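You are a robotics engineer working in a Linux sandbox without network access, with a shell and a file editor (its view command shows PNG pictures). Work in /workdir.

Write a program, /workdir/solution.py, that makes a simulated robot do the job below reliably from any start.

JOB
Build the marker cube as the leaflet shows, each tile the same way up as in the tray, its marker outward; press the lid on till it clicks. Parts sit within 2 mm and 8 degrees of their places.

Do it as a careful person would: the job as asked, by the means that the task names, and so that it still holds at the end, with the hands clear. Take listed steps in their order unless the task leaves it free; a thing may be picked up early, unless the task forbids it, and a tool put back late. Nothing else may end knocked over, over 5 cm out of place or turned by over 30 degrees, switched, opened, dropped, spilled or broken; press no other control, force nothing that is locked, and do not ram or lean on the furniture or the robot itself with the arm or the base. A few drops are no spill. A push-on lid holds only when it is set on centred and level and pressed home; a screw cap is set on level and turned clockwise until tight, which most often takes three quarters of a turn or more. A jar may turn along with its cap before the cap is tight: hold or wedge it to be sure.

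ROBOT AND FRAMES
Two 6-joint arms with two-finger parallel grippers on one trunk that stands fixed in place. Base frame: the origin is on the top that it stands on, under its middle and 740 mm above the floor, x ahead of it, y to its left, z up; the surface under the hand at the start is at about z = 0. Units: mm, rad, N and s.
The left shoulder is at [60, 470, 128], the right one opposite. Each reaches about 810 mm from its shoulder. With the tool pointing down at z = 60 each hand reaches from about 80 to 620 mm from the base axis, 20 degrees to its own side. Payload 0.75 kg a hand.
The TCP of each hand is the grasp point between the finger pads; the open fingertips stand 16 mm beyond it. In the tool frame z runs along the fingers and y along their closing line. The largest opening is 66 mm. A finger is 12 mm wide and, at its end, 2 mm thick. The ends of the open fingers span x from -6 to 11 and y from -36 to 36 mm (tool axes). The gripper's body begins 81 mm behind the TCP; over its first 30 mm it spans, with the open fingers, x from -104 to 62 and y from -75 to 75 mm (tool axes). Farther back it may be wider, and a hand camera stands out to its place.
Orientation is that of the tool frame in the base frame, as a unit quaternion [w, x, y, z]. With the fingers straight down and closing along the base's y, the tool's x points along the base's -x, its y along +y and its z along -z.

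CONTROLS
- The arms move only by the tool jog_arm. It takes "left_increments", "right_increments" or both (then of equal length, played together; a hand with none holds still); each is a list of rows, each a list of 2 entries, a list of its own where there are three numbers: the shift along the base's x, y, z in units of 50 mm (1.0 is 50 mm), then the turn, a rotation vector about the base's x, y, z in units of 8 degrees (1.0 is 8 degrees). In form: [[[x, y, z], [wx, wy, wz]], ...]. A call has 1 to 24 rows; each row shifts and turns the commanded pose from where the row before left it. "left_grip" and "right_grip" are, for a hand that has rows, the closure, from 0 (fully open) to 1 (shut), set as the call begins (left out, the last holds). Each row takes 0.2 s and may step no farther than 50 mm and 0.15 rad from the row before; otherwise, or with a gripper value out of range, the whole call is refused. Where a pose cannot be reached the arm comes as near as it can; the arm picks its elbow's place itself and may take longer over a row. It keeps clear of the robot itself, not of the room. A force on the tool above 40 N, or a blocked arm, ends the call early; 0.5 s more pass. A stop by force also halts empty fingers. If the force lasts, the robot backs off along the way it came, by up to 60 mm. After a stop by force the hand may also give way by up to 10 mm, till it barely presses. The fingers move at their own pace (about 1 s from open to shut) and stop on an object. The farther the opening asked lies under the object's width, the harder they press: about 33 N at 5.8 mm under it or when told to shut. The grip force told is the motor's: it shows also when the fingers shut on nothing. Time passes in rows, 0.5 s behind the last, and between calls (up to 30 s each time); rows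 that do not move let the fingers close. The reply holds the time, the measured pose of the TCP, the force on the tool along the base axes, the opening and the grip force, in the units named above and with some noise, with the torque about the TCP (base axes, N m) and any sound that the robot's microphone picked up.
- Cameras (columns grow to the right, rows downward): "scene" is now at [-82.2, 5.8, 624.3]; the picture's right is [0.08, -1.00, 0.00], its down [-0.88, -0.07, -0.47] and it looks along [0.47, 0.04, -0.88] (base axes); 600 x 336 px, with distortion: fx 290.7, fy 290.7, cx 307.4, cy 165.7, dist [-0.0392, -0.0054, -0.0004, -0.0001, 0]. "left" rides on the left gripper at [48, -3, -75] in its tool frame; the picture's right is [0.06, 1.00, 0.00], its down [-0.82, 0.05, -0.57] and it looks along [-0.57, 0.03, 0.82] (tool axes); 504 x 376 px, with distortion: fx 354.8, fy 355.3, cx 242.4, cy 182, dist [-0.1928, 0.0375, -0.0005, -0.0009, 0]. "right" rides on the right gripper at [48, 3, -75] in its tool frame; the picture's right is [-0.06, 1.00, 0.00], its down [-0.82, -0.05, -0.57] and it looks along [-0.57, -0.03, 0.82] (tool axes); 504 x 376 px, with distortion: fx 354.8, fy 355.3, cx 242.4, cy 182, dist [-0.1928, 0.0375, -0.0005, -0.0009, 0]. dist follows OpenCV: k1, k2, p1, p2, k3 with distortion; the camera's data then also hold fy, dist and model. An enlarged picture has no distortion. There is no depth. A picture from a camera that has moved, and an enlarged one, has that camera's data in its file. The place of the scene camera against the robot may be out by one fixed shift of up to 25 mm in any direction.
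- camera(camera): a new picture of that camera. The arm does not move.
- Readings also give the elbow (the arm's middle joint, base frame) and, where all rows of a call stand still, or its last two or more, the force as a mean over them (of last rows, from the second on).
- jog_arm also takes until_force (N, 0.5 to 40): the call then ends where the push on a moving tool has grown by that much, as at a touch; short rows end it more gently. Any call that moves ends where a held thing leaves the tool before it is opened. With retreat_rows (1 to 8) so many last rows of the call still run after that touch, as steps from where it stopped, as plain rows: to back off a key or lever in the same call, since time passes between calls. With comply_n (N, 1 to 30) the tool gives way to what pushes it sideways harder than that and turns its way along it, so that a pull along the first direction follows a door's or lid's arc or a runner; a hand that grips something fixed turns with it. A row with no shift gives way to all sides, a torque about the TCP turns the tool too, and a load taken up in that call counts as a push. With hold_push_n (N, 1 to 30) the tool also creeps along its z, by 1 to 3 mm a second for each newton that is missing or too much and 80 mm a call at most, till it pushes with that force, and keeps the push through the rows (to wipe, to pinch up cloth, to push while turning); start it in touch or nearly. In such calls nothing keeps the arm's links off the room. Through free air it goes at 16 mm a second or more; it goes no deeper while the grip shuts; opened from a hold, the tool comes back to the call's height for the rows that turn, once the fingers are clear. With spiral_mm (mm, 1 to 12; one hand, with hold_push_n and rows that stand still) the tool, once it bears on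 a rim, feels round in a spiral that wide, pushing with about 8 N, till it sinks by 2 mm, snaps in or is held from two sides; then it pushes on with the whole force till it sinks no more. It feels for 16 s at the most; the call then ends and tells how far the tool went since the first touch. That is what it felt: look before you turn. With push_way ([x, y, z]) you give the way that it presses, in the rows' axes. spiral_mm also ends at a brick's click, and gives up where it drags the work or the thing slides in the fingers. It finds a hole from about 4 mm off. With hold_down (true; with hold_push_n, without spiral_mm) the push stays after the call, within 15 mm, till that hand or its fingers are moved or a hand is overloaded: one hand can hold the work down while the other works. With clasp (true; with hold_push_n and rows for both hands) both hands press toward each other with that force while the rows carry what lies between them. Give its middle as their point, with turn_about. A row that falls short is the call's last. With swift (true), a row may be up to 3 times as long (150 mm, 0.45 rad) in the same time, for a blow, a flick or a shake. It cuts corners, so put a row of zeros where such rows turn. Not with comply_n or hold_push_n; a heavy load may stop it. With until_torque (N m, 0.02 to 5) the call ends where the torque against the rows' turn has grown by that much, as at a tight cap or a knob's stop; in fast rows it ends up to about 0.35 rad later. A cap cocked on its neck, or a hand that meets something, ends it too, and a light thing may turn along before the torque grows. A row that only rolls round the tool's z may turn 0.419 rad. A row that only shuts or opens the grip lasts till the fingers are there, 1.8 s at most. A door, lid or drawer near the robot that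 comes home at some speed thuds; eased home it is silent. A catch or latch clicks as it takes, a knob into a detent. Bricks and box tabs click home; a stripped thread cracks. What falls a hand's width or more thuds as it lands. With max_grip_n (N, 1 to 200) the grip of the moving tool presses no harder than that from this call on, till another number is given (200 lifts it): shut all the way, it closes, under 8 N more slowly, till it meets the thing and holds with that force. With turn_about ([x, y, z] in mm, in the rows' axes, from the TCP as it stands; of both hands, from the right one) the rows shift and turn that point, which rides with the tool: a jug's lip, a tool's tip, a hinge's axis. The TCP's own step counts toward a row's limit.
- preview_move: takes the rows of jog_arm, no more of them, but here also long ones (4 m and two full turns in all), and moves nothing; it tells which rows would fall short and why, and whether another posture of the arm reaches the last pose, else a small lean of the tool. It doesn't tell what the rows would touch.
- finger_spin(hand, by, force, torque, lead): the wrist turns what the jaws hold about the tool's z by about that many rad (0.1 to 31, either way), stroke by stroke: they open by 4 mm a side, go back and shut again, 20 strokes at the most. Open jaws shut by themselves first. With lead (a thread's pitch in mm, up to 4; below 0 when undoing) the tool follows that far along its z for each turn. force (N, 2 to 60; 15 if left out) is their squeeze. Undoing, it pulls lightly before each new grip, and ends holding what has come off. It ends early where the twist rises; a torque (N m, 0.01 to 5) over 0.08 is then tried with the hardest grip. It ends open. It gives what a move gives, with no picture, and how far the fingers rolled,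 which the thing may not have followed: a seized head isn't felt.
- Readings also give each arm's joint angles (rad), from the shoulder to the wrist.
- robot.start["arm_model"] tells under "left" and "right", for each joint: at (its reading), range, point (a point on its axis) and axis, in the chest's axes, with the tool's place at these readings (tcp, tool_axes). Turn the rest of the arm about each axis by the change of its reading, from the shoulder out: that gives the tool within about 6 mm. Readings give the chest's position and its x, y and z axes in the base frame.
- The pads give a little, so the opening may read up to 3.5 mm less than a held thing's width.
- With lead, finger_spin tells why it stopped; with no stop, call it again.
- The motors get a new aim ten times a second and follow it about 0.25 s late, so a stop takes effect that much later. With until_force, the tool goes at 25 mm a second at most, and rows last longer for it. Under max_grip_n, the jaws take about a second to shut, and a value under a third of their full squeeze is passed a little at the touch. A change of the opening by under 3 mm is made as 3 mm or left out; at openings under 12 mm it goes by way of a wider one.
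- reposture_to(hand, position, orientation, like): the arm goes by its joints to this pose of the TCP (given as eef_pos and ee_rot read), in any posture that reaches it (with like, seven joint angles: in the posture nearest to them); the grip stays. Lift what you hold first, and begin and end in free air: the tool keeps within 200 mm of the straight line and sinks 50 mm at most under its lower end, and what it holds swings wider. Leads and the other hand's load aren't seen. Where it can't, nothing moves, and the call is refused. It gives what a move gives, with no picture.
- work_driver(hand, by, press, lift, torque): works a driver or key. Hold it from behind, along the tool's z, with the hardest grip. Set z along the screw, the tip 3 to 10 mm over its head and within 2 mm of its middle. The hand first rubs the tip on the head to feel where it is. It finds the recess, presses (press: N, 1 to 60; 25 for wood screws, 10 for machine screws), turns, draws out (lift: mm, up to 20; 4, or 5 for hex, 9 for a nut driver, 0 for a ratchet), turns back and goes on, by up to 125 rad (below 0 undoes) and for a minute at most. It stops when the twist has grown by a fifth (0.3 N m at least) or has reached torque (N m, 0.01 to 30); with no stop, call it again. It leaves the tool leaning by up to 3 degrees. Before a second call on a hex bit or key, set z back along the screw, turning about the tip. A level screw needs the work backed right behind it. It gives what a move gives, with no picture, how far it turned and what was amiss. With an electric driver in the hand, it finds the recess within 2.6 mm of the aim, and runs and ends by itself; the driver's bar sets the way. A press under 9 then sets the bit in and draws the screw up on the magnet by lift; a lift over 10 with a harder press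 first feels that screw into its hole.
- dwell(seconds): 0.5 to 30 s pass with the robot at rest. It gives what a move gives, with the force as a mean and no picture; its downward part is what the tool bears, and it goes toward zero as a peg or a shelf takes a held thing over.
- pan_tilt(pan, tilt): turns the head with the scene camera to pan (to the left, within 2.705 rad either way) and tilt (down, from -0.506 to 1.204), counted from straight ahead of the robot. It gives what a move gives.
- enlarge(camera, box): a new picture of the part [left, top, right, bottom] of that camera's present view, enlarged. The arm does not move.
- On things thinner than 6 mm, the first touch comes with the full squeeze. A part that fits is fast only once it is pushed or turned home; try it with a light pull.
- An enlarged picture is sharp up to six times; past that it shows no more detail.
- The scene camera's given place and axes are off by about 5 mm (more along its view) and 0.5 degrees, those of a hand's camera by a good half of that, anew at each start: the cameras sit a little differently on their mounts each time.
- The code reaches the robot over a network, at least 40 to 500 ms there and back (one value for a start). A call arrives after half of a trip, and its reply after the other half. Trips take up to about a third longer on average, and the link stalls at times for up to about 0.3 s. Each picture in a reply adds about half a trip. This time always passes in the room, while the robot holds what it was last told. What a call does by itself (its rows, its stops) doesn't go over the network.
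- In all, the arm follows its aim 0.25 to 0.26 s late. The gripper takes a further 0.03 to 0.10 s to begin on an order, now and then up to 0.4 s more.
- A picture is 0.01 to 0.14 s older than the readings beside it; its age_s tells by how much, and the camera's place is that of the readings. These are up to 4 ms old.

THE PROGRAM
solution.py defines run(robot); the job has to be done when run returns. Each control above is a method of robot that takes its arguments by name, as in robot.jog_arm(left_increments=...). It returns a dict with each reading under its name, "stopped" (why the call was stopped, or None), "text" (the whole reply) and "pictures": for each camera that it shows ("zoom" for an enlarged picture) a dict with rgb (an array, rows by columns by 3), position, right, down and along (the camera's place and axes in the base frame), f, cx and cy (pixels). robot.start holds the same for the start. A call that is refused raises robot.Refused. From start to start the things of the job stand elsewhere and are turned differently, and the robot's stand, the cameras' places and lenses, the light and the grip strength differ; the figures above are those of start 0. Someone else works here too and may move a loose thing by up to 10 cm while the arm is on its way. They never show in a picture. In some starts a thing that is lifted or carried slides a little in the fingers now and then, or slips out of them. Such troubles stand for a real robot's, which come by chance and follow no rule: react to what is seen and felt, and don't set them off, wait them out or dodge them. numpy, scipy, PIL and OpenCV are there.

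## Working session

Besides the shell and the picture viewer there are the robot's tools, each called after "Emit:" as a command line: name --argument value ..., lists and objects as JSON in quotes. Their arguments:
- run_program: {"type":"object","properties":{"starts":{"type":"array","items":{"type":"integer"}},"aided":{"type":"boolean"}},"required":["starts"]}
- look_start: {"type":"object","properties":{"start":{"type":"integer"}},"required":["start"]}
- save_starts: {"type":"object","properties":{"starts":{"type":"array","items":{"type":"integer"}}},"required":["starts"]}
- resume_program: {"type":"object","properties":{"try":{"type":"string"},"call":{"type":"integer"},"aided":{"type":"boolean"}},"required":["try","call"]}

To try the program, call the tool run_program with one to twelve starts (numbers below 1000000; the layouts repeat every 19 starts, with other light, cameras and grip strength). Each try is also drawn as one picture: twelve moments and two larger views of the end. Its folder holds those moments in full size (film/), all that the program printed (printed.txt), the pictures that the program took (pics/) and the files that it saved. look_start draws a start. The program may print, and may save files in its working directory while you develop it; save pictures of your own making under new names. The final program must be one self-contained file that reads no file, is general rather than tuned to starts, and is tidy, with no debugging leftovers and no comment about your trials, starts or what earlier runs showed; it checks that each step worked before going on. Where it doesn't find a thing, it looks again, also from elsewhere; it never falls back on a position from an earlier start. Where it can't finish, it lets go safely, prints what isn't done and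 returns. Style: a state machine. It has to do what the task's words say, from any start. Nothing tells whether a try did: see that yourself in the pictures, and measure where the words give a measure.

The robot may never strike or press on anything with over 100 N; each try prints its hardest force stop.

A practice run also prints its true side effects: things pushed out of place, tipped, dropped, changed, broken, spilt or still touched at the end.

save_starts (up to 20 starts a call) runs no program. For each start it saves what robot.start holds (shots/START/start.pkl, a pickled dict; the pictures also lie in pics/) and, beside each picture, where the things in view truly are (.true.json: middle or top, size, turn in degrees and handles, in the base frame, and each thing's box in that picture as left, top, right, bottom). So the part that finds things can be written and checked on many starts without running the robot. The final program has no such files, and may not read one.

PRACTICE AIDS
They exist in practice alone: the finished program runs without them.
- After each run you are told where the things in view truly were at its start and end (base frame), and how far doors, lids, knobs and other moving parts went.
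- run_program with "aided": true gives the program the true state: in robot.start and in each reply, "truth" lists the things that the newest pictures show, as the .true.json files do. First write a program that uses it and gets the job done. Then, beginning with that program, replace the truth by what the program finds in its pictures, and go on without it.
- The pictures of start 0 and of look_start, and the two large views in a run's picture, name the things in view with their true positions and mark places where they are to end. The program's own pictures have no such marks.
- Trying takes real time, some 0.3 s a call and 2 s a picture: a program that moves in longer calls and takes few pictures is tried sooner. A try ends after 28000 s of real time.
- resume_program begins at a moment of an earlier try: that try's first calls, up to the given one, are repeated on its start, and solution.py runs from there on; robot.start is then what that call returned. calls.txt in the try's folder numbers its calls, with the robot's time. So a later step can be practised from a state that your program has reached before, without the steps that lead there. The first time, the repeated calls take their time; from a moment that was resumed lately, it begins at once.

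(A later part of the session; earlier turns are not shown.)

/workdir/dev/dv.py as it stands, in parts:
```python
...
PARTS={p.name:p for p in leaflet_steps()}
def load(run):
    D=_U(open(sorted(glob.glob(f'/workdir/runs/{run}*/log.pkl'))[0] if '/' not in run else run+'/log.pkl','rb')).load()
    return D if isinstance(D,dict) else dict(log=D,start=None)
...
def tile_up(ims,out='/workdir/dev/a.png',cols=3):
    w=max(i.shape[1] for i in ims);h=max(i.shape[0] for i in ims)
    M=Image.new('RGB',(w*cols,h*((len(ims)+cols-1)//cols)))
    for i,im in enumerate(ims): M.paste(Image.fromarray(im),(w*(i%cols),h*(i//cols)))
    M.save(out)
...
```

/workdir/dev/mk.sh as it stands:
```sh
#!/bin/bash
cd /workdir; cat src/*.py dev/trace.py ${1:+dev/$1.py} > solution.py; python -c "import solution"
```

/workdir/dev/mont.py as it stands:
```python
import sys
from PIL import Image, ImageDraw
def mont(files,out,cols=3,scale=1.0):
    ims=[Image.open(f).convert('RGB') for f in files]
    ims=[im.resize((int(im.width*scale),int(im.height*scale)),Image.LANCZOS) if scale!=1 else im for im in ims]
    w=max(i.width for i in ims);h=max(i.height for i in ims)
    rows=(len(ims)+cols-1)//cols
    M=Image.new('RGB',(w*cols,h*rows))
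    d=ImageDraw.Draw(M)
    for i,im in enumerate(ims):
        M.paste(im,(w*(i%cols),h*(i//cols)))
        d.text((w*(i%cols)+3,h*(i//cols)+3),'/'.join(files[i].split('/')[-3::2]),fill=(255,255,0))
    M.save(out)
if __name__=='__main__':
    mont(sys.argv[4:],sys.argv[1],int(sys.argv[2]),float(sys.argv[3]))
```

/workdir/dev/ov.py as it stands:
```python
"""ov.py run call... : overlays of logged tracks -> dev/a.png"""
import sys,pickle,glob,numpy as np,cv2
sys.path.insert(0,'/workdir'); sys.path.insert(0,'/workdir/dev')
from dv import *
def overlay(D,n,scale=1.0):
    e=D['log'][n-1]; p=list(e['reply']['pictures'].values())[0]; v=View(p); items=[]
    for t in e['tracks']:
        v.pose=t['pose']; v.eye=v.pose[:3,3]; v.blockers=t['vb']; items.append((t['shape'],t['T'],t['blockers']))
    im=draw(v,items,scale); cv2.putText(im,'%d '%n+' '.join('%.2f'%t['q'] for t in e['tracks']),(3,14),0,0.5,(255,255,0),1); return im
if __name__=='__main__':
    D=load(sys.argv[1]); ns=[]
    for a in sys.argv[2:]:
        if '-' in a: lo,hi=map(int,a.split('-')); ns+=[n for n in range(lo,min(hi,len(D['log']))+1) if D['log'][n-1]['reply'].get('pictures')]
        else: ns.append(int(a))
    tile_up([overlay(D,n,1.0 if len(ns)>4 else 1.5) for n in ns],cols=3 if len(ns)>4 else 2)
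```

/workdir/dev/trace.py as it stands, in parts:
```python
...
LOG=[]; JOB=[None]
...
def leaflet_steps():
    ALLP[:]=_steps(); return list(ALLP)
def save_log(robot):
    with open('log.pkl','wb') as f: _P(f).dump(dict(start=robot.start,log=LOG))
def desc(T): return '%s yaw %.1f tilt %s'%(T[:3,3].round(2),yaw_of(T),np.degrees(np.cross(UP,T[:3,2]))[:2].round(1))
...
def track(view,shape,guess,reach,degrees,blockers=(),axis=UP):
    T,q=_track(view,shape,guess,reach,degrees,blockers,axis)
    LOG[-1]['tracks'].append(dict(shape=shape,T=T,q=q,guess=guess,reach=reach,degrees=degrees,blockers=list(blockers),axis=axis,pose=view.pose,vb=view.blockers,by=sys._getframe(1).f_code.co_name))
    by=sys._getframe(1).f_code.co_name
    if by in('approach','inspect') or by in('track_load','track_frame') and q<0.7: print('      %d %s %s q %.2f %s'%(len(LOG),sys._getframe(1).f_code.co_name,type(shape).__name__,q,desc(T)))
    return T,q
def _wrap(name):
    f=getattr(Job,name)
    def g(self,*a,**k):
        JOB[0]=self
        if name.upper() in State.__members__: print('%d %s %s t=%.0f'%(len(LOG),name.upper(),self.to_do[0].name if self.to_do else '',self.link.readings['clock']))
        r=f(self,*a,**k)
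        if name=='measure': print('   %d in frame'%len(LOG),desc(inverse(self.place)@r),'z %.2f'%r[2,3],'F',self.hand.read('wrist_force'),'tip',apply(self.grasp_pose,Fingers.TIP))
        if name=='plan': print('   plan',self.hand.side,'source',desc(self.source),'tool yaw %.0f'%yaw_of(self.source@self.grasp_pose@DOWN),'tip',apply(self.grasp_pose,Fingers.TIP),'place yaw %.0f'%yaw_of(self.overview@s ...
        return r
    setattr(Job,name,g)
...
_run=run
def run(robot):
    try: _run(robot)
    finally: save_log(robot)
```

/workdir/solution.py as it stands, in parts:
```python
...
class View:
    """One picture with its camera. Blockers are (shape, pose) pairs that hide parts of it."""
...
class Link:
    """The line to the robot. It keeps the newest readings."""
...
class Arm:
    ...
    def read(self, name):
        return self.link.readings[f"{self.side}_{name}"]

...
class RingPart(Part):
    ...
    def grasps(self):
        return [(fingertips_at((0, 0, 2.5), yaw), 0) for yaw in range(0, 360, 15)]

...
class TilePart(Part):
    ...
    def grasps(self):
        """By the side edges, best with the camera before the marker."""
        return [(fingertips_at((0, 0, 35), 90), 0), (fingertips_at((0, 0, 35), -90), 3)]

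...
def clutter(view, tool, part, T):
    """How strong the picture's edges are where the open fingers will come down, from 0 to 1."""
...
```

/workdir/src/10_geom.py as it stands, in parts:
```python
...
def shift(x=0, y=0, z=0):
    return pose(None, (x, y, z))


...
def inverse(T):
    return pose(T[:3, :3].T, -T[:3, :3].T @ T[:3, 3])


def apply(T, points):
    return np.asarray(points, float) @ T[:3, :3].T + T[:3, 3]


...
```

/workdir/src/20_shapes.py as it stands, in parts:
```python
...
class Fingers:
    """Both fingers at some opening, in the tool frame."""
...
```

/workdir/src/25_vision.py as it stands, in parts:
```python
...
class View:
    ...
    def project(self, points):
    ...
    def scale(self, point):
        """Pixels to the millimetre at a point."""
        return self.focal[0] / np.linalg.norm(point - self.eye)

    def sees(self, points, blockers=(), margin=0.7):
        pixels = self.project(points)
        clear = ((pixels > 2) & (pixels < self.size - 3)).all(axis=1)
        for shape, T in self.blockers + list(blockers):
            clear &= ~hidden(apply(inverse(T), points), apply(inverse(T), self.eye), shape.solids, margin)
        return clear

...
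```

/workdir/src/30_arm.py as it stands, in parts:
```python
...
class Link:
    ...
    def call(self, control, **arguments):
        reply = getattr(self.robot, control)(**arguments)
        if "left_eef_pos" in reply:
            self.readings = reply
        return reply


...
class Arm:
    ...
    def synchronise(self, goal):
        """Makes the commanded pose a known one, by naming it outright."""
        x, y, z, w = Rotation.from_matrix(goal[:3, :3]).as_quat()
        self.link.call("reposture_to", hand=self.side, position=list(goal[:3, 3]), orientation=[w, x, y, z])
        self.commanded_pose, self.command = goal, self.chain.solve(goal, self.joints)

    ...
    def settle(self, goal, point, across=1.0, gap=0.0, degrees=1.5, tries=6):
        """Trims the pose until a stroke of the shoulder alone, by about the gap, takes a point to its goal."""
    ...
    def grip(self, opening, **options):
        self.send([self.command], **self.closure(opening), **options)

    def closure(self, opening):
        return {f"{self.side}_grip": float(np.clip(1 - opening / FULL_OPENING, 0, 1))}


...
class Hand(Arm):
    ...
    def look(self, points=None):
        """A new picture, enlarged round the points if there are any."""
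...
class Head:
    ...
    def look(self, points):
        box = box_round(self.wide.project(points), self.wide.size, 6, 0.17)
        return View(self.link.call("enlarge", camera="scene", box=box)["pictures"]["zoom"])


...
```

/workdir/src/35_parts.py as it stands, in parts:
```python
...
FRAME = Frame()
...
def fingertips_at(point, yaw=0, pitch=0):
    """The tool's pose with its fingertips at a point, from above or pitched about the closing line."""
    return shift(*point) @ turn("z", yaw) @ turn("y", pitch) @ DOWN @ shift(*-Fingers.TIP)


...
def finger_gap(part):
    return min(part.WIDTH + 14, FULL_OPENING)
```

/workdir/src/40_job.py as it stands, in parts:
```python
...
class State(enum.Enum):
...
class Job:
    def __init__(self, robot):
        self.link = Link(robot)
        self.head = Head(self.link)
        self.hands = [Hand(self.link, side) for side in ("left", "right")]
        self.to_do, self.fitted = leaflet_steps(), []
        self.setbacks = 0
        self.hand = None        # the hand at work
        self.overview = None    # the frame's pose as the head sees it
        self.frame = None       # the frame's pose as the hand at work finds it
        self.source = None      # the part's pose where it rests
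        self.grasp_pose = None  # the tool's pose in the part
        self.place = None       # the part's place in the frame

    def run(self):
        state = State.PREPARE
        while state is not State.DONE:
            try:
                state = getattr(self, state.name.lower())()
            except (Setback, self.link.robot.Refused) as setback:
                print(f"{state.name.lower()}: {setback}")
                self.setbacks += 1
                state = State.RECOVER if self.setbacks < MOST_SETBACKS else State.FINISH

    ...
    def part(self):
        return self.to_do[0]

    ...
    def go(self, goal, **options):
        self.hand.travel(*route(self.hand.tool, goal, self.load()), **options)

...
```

```bash
cd /workdir; grep -n "pickle.load\|open(" dev/e*.py | head; cat dev/e8.py | head -50; python - <<'E'
import sys; sys.path.insert(0,'dev')
from dv import *
D=load('016'); L=D['log']
print(L[217]['reply']['text']); print([k for k in L[217]['reply']]); print(L[218]['reply']['text']); print([k for k in L[218]['reply']]); print([k for k in D['start']])
E
ls -la runs/016_start6
```

```text
dev/explib.py:37:    def save(s): pickle.dump(LOG,open('log.pkl','wb'))

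def run(robot):
    try:
        tr=lambda n:truth(robot.start,n)
        L,A=start_up(robot)
        t=tr('frame'); F=shift(*t['centre'][:2],0)@turn('z',t['yaw'])
        a=A['right']; F=first_look(a,F); others=[]
        a.travel(shift(z=60)@a.tool)
        name='red m'; t=tr(name); sh=SH[name][0]; T=shift(*t['centre'][:2],4)@turn('z',t['yaw'])
        H=pick(a,name,T,tip_at(35,90),39,25)
        tool=lambda zz,dx=0,dy=0:F@shift(dx,-24.1+dy,zz)@inverse(H)
        a.travel(shift(z=150-a.tool[2,3])@a.tool,tool(90),tool(70)); H,F=measure(a,sh,H,F,others,15)
        a.travel(tool(56)); H,F=measure(a,sh,H,F,others)
        for dx,dy in((0,0),(0,1),(0,-1),(0,1.6),(0,-1.6),(1.5,0),(-2,0),(0,0)):
            print('TRY',dx,dy)
            a.travel(tool(53,dx,dy),pace=8)
            n=len(LOG); ok=a.settle(tool(52,dx,dy),H[:3,3],0.5,1.0,0.8,8); print('  settled',ok,len(LOG)-n); H,F=measure(a,sh,H,F,others)
            for k in range(2):
                a.travel(shift(z=-4)@a.tool,pace=4,free=False); H,F=measure(a,sh,H,F,others,tag='down')
            a.travel(tool(57),pace=8,free=False)
            H,F=measure(a,sh,H,F,others,tag='up')
    finally: save_log(robot)
clock: 312.3
left_eef_pos: [173.3, -6.7, 84.5]
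left_ee_rot: [-0.027, -0.025, 0.999, -0.006]
left_wrist_force: [-1.2, 3.3, -8.3]
left_moment: [-0.28, -0.16, 0.01]
left_gripper_width: 65.0
left_gripper_force: 0.0
left_joint angles: [1.314, 0.517, 0.0, 1.309, 0.058, 1.318, 1.351]
left_elbow: [111.0, 277.0, 360.1]
right_eef_pos: [185.0, -288.2, 231.8]
right_ee_rot: [-0.026, -0.009, 0.999, 0.043]
right_wrist_force: [1.1, 2.5, 0.0]
right_moment: [0.02, -0.04, -0.03]
right_gripper_width: 48.2
right_gripper_force: 0.1
right_joint angles: [0.883, -0.483, 0.0, 2.025, 0.094, 1.567, 0.864]
right_elbow: [5.1, -536.9, 420.9]
left joints allow a turn about the tool's z of: [4.363, -1.571]
chest position: [0.1, -0.2, 127.9]
chest axes: [[1.0, 0.0, 0.0], [0.0, 1.0, 0.0], [0.0, 0.0, 1.0]]
head pan, tilt: [0.0, 1.201]
['stopped', 'text', 'clock', 'left_eef_pos', 'left_ee_rot', 'left_wrist_force', 'left_moment', 'left_gripper_width', 'left_gripper_force', 'left_joint angles', 'left_elbow', 'right_eef_pos', 'right_ee_rot', 'right_wrist_force', 'right_moment', 'right_gripper_width', 'right_gripper_force', 'right_joint angles', 'right_elbow', "left joints allow a turn about the tool's z of", 'chest position', 'chest axes', 'head pan, tilt', 'pictures']
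1.47 times; it has an f, cx and cy of its own
['stopped', 'text', '1.47 times; it has an f, cx and cy of its own', 'pictures']
['stopped', 'text', 'clock', 'left_eef_pos', 'left_ee_rot', 'left_wrist_force', 'left_moment', 'left_gripper_width', 'left_gripper_force', 'left_joint angles', 'left_elbow', 'right_eef_pos', 'right_ee_rot', 'right_wrist_force', 'right_moment', 'right_gripper_width', 'right_gripper_force', 'right_joint angles', 'right_elbow', 'chest position', 'chest axes', 'head pan, tilt', 'pictures', 'arm_model']
total 47280
drwxr-xr-x  4 agent agent     4096 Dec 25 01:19 .
drwxr-xr-x 20 agent agent     4096 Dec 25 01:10 ..
-rw-r--r--  1 agent agent     4231 Jan  1  1970 calls.txt
drwxr-xr-x  2 agent agent     4096 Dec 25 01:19 film
-rw-r--r--  1 agent agent  1167703 Jan  1  1970 film.png
-rw-r--r--  1 agent agent 47137890 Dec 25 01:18 log.pkl
drwxr-xr-x  2 agent agent     4096 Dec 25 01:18 pics
-rw-r--r--  1 agent agent    10428 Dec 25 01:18 printed.txt
-rw-r--r--  1 agent agent    65209 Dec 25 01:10 solution.py
```

```bash
cd /workdir; python - <<'E'
import re
s=open('src/40_job.py').read()
s=s.replace('''        self.setbacks = 0
        self.hand = None ''','''        self.state, self.setbacks = State.PREPARE, 0
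        self.obstacles = []
        self.hand = None ''')
s=s.replace('''        state = State.PREPARE
        while state is not State.DONE:
            try:
                state = getattr(self, state.name.lower())()
            except (Setback, self.link.robot.Refused) as setback:
                print(f"{state.name.lower()}: {setback}")
                self.setbacks += 1
                state = State.RECOVER''','''        while self.state is not State.DONE:
            try:
                self.state = getattr(self, self.state.name.lower())()
            except (Setback, self.link.robot.Refused) as setback:
                print(f"{self.state.name.lower()}: {setback}")
                self.setbacks += 1
                self.state = State.RECOVER''')
open('src/40_job.py','w').write(s)
t=open('dev/trace.py').read()
t=t.replace("dict(start=robot.start,log=LOG)","dict(start=robot.start,log=LOG,snaps=SNAPS)")
t=t.replace('''def _wrap(name):''','''SNAPS={}
def _plain(o,top=False):
    if isinstance(o,Link): return ('@link',)
    if isinstance(o,Part): return ('@part',o.name)
    if isinstance(o,State): return ('@state',o.name)
    if isinstance(o,Hand) and not top: return ('@hand',o.side)
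    if isinstance(o,np.ndarray): return ('@img',o.shape) if o.ndim==3 and o.dtype==np.uint8 else o.copy()
    if isinstance(o,dict): return {k:({} if k=='gradients' else _plain(v)) for k,v in o.items()}
    if isinstance(o,(list,tuple)): return type(o)(_plain(v) for v in o)
    if hasattr(o,'__dict__') and type(o).__name__ in globals(): return ('@obj',type(o).__name__,_plain(o.__dict__))
    return o
def _snapshot(job): return dict(job=_plain(job.__dict__),hands=[_plain(h.__dict__) for h in job.hands],readings=_plain({k:v for k,v in job.link.readings.items() if k!='pictures'}))
def restore(robot,snap):
    link=Link(robot); parts={p.name:p for p in leaflet_steps()}; hands={s:object.__new__(Hand) for s in('left','right')}
    if 'left_eef_pos' not in robot.start: link.readings=snap['readings']
    def back(o):
        if isinstance(o,tuple) and o and isinstance(o[0],str) and o[0][:1]=='@':
            if o[0]=='@obj':
                x=object.__new__(globals()[o[1]]); x.__dict__.update(back(o[2])); return x
            return {'@link':lambda:link,'@part':lambda:parts[o[1]],'@state':lambda:State[o[1]],'@hand':lambda:hands[o[1]],'@img':lambda:np.zeros(o[1],np.uint8)}[o[0]]()
        if isinstance(o,dict): return {k:back(v) for k,v in o.items()}
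        if isinstance(o,(list,tuple)): return type(o)(back(v) for v in o)
        return o
    for h in snap['hands']: hands[h['side']].__dict__.update(back(h))
    job=object.__new__(Job); job.__dict__.update(back(snap['job']))
    for k,v in DEFAULTS.items(): job.__dict__.setdefault(k,v)
    LOG.extend(dict(name='skipped',args={},reply={},tracks=[]) for _ in range(snap['n']))
    return job
DEFAULTS={}
def _wrap(name):''')
t=t.replace('''        if name.upper() in State.__members__: print(''','''        if name.upper() in State.__members__: SNAPS[len(LOG)]=dict(_snapshot(self),n=len(LOG)); print(''')
t=t.replace('''    try: _run(robot)
''','''    try:
        if 'RESUME' in globals():
            import base64,zlib
            job=restore(robot,pickle.loads(zlib.decompress(base64.b64decode(RESUME))))
            globals().get('experiment',Job.run)(job)
        else: _run(robot)
''')
open('dev/trace.py','w').write(t)
E
cat > dev/rs.py <<'E'
"""rs.py RUN CALL [experiment]: builds solution.py that resumes from the snapshot at that call"""
import sys,os,base64,zlib
sys.path.insert(0,'/workdir/dev')
from dv import *
D=load(sys.argv[1]); n=int(sys.argv[2]); snap=D['snaps'][n]
os.system('/workdir/dev/mk.sh '+' '.join(sys.argv[3:]))
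open('/workdir/solution.py','a').write('\nRESUME=%r\n'%base64.b64encode(zlib.compress(pickle.dumps(snap))).decode())
print('resume at',n,snap['job']['state'],snap['job']['to_do'][:1])
E
cat > dev/replay.py <<'E'
"""replay.py RUN: feeds the logged replies to the present solution.py (writes /tmp/replay/log.pkl)"""
import sys,os
sys.path.insert(0,'/workdir/dev'); sys.path.insert(0,'/workdir')
import dv,solution
D=dv.load(sys.argv[1])
class R:
    class Refused(Exception): pass
    start=D['start']; i=0
    def __getattr__(s,name):
        def f(**k):
            e=D['log'][s.i]; s.i+=1
            assert e['name']==name,(s.i,e['name'],name)
            return e['reply']
        return f
os.makedirs('/tmp/replay',exist_ok=True); os.chdir('/tmp/replay'); solution.run(R())
E
dev/mk.sh; time python dev/replay.py 016 | tail -5
```

```text
   216 in frame [-0.05 -0.47  1.98] yaw -0.0 tilt [-0.2 -0. ] z 51.98 F [4.1, -18.0, 4.5] tip [  0.12 -11.92  -2.64]
218 INSPECT lid t=312
      219 inspect Plate q 1.00 [192.47  -1.68  55.41] yaw -87.6 tilt [-0.1 -0.3]
INSPECT lid 1.0 [ 0.01 -0.55  0.14] yaw -0.2 tilt [ 0.2 -0. ]
219 FINISH lid t=312
real	0m21.141s
user	0m20.508s
sys	0m0.860s
```

```bash
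cd /workdir; cat > dev/p1.py <<'E'

def experiment(job):
    hand=job.hand
    def peek(tag):
        T=job.frame@shift(z=50)
        job.go(job.frame@fingertips_at((0,0,0),90)@shift(-15,0,-75))
        view=hand.look(apply(job.frame,FRAME.corners))
        T,q=track(view,job.part.shape,T,5,2)
        F,qf=track(view,FRAME,job.frame,4,2,[(job.part.shape,T)]+[(s,job.frame@p) for s,p in job.contents])
        print(tag,q,qf,desc(inverse(F)@T),desc(F))
        return T
    T=peek('before')
    goal=T@fingertips_at((0,0,6),90)
    job.go(shift(z=8)@goal,**hand.closure(0))
    hand.settle(goal,Fingers.TIP,1.5,gap=4)
    hand.look(apply(job.frame,FRAME.corners))
    for f in (8,14,20,28):
        r=job.link.call('jog_arm',left_increments=[[[0,0,0],[0,0,0]]]*8,hold_push_n=f)
        print(f,r['text'][-700:] if 'lick' in r['text'] else '',r['left_wrist_force'],apply(inverse(T),apply(hand.tool,Fingers.TIP)),[k for k in r if not k.startswith(('left','right','chest'))])
        hand.look(apply(job.frame,FRAME.corners))
        if 'lick' in r['text']: break
    r=job.link.call('jog_arm',left_increments=[[[0,0,0.3],[0,0,0]]]*3)
    print(apply(inverse(T),apply(hand.tool,Fingers.TIP)))
    hand.synchronise(shift(z=20)@hand.read_pose)
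    hand.grip(66,rest=2)
    peek('after')
E
python dev/rs.py /tmp/replay 219 p1
```

```text
resume at 219 ('@state', 'FINISH') [('@part', 'lid')]
```

Emit:
resume_program --try "016_start6" --call 219

```text
start 6: the program ran to its end; ended at 333 s after 17 calls; force stops 0; side effects: none; picture: runs/017_start6/film.png
truly, at the start (base frame, mm): cube frame middle [182.0, -6.0, 25.0], turned -86.0 degrees; brass ballast middle [110.0, 25.0, 7.0], turned 11.0 degrees; rubber damper middle [93.0, 232.0, 9.0], turned -90.0 degrees; motion sensor middle [185.0, 232.0, 9.0], turned -90.0 degrees; red marker tile middle [188.0, -151.0, 26.0], turned -87.0 degrees; green marker tile middle [102.0, -239.0, 26.0], turned -87.0 degrees; yellow marker tile middle [192.0, -235.0, 26.0], turned -87.0 degrees; orange marker tile middle [98.0, -155.0, 26.0], turned -87.0 degrees; cube lid middle [164.0, 152.0, 11.0], turned -56.0 degrees; marker cube leaflet middle [399.0, 50.0, 133.0], turned -97.0 degrees; cube core tray middle [145.0, 190.0, 6.0], turned -90.0 degrees; marker tile tray middle [145.0, -195.0, 7.0], turned -87.0 degrees
truly, at the end (base frame, mm): cube frame middle [183.0, -16.0, 25.0], turned -86.0 degrees; red marker tile middle [159.0, -17.0, 28.0], turned -87.0 degrees; cube lid middle [183.0, -16.0, 50.0], turned -86.0 degrees; marker cube leaflet middle [399.0, 50.0, 133.0], turned -97.0 degrees; marker tile tray middle [145.0, -196.0, 7.0], turned -87.0 degrees; cube core tray middle [145.0, 190.0, 6.0], turned -90.0 degrees
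before 1.0 0.0 [-5.39  3.18 46.35] yaw -0.1 tilt [0.3 0.1] [189.25  -6.16   8.68] yaw -87.5 tilt [-0.1 -0.1]
   settle 0 left [ 0.94 -0.4   2.85]
8  [4.0, -9.6, 13.1] [2.13 0.77 6.08] ['stopped', 'text', 'clock', 'head pan, tilt', 'pictures']
   [226 jog_arm] None ['heard: snap']
14  [3.0, -7.1, 19.9] [3.95 0.99 4.87] ['stopped', 'text', 'clock', 'head pan, tilt', 'heard', 'pictures']
20  [1.1, -0.9, 23.9] [6.35 1.26 4.84] ['stopped', 'text', 'clock', 'head pan, tilt', 'pictures']
28  [1.8, -2.3, 34.2] [8.85 1.53 4.72] ['stopped', 'text', 'clock', 'head pan, tilt', 'pictures']
[ 0.52 -0.27 12.64]
after 1.0 0.0 [ 2.74  3.02 53.21] yaw -0.2 tilt [ 0.3 -0. ] [190.52  -6.34   0.75] yaw -87.5 tilt [-0.1 -0.1]
```

```bash
cd /workdir; ls runs/017_start6/pics | tail -12; python dev/mont.py dev/a.png 3 1 $(ls runs/017_start6/pics/*.png | tail -7); cd dev; python - <<'E'
from dv import *
D=load('017'); print(D['log'][225]['reply']['text'][-300:]); print(repr(D['log'][225]['reply']['heard']))
E
```

```text
260_zoom.json
260_zoom.png
262_zoom.json
262_zoom.png
264_zoom.json
264_zoom.png
267_zoom.json
267_zoom.png
269_zoom.json
269_zoom.png
274_zoom.json
274_zoom.png
ngles: [0.883, -0.485, 0.0, 2.025, 0.096, 1.567, 0.864]
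right_elbow: [5.0, -537.0, 421.0]
left joints allow a turn about the tool's z of: [4.363, -1.745]
chest position: [0.1, -0.2, 127.9]
chest axes: [[1.0, 0.0, 0.0001], [0.0, 1.0, 0.0], [-0.0001, 0.0, 1.0]]
head pan, tilt: [0.0, 1.201]
heard: snap
'snap'
```

View /workdir/dev/a.png

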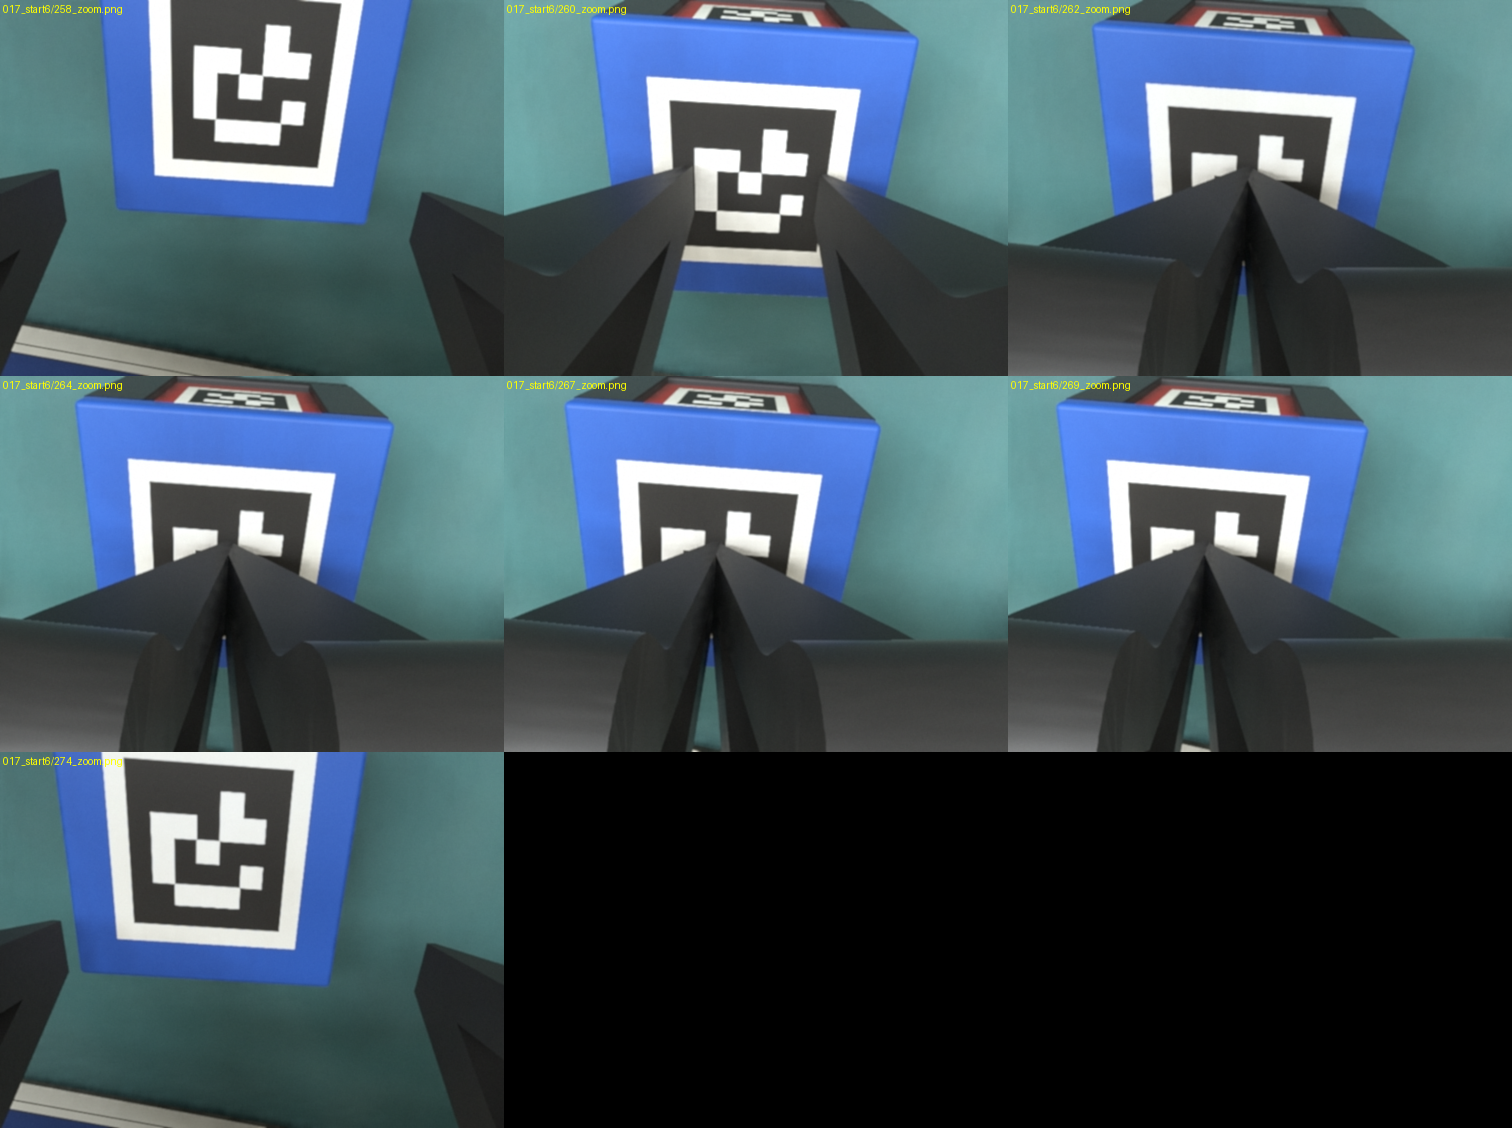

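```bash
cd /workdir
cd dev; python - <<'E'
from dv import *
D=load('016'); L=D['log']
# clutter values in the head's zoomed views
for n,name in((8,'brass ballast'),(37,'rubber damper'),(61,'motion sensor'),(85,'red tile'),(197,'lid')):
    e=L[n-1]; v=View(e['reply']['pictures']['zoom']); part=PARTS[name]
    t=max(e['tracks'],key=lambda t:t['q']); T=t['T']
    print(name,np.array([clutter(v,T@g,part,T) for g,c in part.grasps()]))
for n,name in((14,'brass ballast'),(40,'rubber damper'),(64,'motion sensor'),(91,'red tile'),(200,'lid')):
    e=L[n-1]; t=max(e['tracks'],key=lambda t:t['q']); T=t['T']; v=View(list(e['reply']['pictures'].values())[0],t['pose'],t['vb']); part=PARTS[name]
    print(name,np.array([clutter(v,T@g,part,T) for g,c in part.grasps()]))
E
python ov.py 016 8 37 61 85 197 14 40 64 200
```

```text
brass ballast [0.23 0.22 0.19 0.15 0.15 0.19 0.23 0.23 0.17 0.17 0.19 0.21 0.22 0.22 0.18 0.14 0.16 0.18 0.23 0.23 0.17 0.18 0.19 0.21]
rubber damper [0.42 0.26 0.18 0.15 0.16 0.17 0.29 0.54 0.84 1.   1.   0.66 0.44 0.26 0.18 0.17 0.16 0.17 0.29 0.57 0.86 1.   1.   0.65]
motion sensor [0.54 0.47 0.27 0.26 0.24 0.34 0.52 1.   1.   1.   1.   0.93 0.55 0.48 0.28 0.24 0.24 0.33 0.55 1.   1.   1.   1.   0.9 ]
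red tile [0.59 0.6 ]
lid [0.17 0.16 0.57 0.96 0.16 0.15 0.69 1.  ]
brass ballast [0.61 0.71 0.7  0.65 0.59 0.52 0.51 0.4  0.27 0.31 0.35 0.5  0.6  0.7  0.69 0.64 0.59 0.52 0.52 0.4  0.27 0.3  0.35 0.49]
rubber damper [0.56 0.59 0.69 0.7  0.69 0.64 0.71 0.67 0.63 0.65 0.64 0.58 0.56 0.6  0.7  0.7  0.67 0.65 0.7  0.67 0.62 0.64 0.63 0.58]
motion sensor [0.55 0.58 0.6  0.62 0.63 0.58 0.6  0.63 0.64 0.66 0.65 0.61 0.55 0.58 0.61 0.62 0.63 0.58 0.59 0.59 0.64 0.65 0.63 0.61]
red tile [0.4 0.4]
lid [0.44 0.86 0.42 0.4  0.42 0.78 0.35 0.34]
```

View /workdir/dev/a.png

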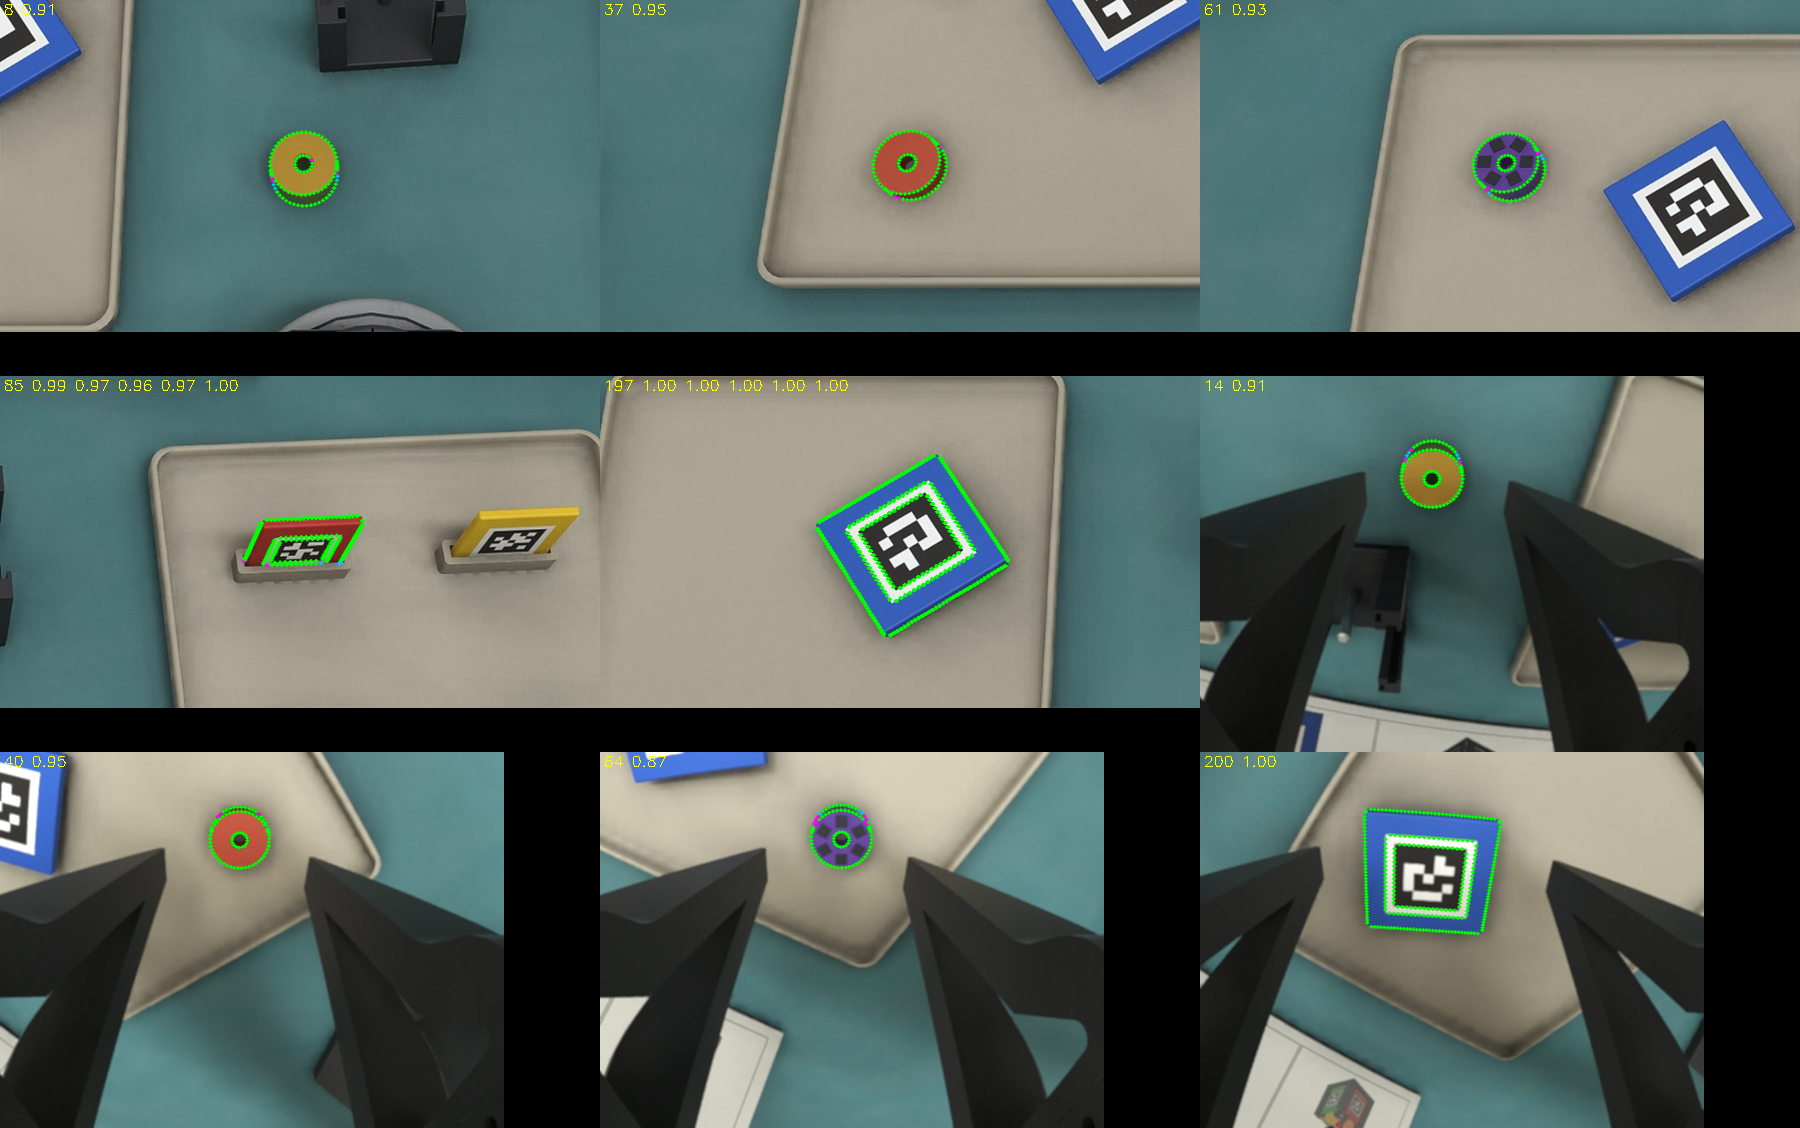

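```bash
cd /workdir/dev; python - <<'E'
from dv import *
D=load('016'); L=D['log']; ims=[]
def rough(v,scale):
    g=np.log(v.rgb.astype(np.float32)+20)
    s=max(0.7,0.35*scale)
    return abs(cv2.GaussianBlur(g,(0,0),s)-cv2.GaussianBlur(g,(0,0),2*s)).max(axis=2)
for n,name in((8,'brass ballast'),(37,'rubber damper'),(61,'motion sensor'),(85,'red tile'),(197,'lid'),(14,'brass ballast'),(40,'rubber damper'),(64,'motion sensor'),(200,'lid')):
    e=L[n-1]; t=max(e['tracks'],key=lambda t:t['q']); T=t['T']; v=View(list(e['reply']['pictures'].values())[0],t['pose'],t['vb']); part=PARTS[name]
    r=rough(v,v.scale(T[:3,3])); ims.append(np.dstack([np.clip(r/0.04*255,0,255).astype(np.uint8)]*3))
    out=[]
    for g,c in part.grasps():
        reach = np.arange(part.WIDTH / 2 + 2.5, finger_gap(part) / 2 + 6)
        points = apply(T@g, list(itertools.product(np.arange(-4, 12), np.r_[reach, -reach], (8, 12, 16))))
        points = points[v.sees(points, [(part.shape, T)], 2.5)]
        px=v.project(points).astype(int); out.append(np.percentile(r[px[:,1],px[:,0]],95)*1000)
    print(name,'%.1f'%v.scale(T[:3,3]),np.array(out).round().astype(int))
tile_up(ims)
E
```

```text
brass ballast 2.5 [ 9  8  9  9 10 15 21 19 12 11  9  9  9  9  9  9 10 13 21 19 13 11 10  9]
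rubber damper 2.3 [10  7  7  6  6  7  9 23 45 61 57 27 10  7  6  6  6  7  9 23 48 68 57 25]
motion sensor 2.3 [12  8  7  6  6  8 12 43 66 63 58 38 13  8  7  6  7  8 13 44 66 61 56 35]
red tile 2.4 [16 14]
lid 2.4 [ 7  7 14 54  7  7 23 54]
brass ballast 2.1 [7 7 7 8 9 9 9 8 8 7 7 7 7 7 7 7 9 9 9 8 8 7 7 7]
rubber damper 2.1 [5 5 5 5 4 4 5 5 5 6 6 5 5 5 5 5 4 4 5 5 5 6 5 5]
motion sensor 2.1 [5 4 4 4 4 4 5 5 5 5 5 5 5 5 4 4 4 4 5 5 5 5 5 4]
lid 2.2 [ 6 15  5  5  5  8  5  5]
```

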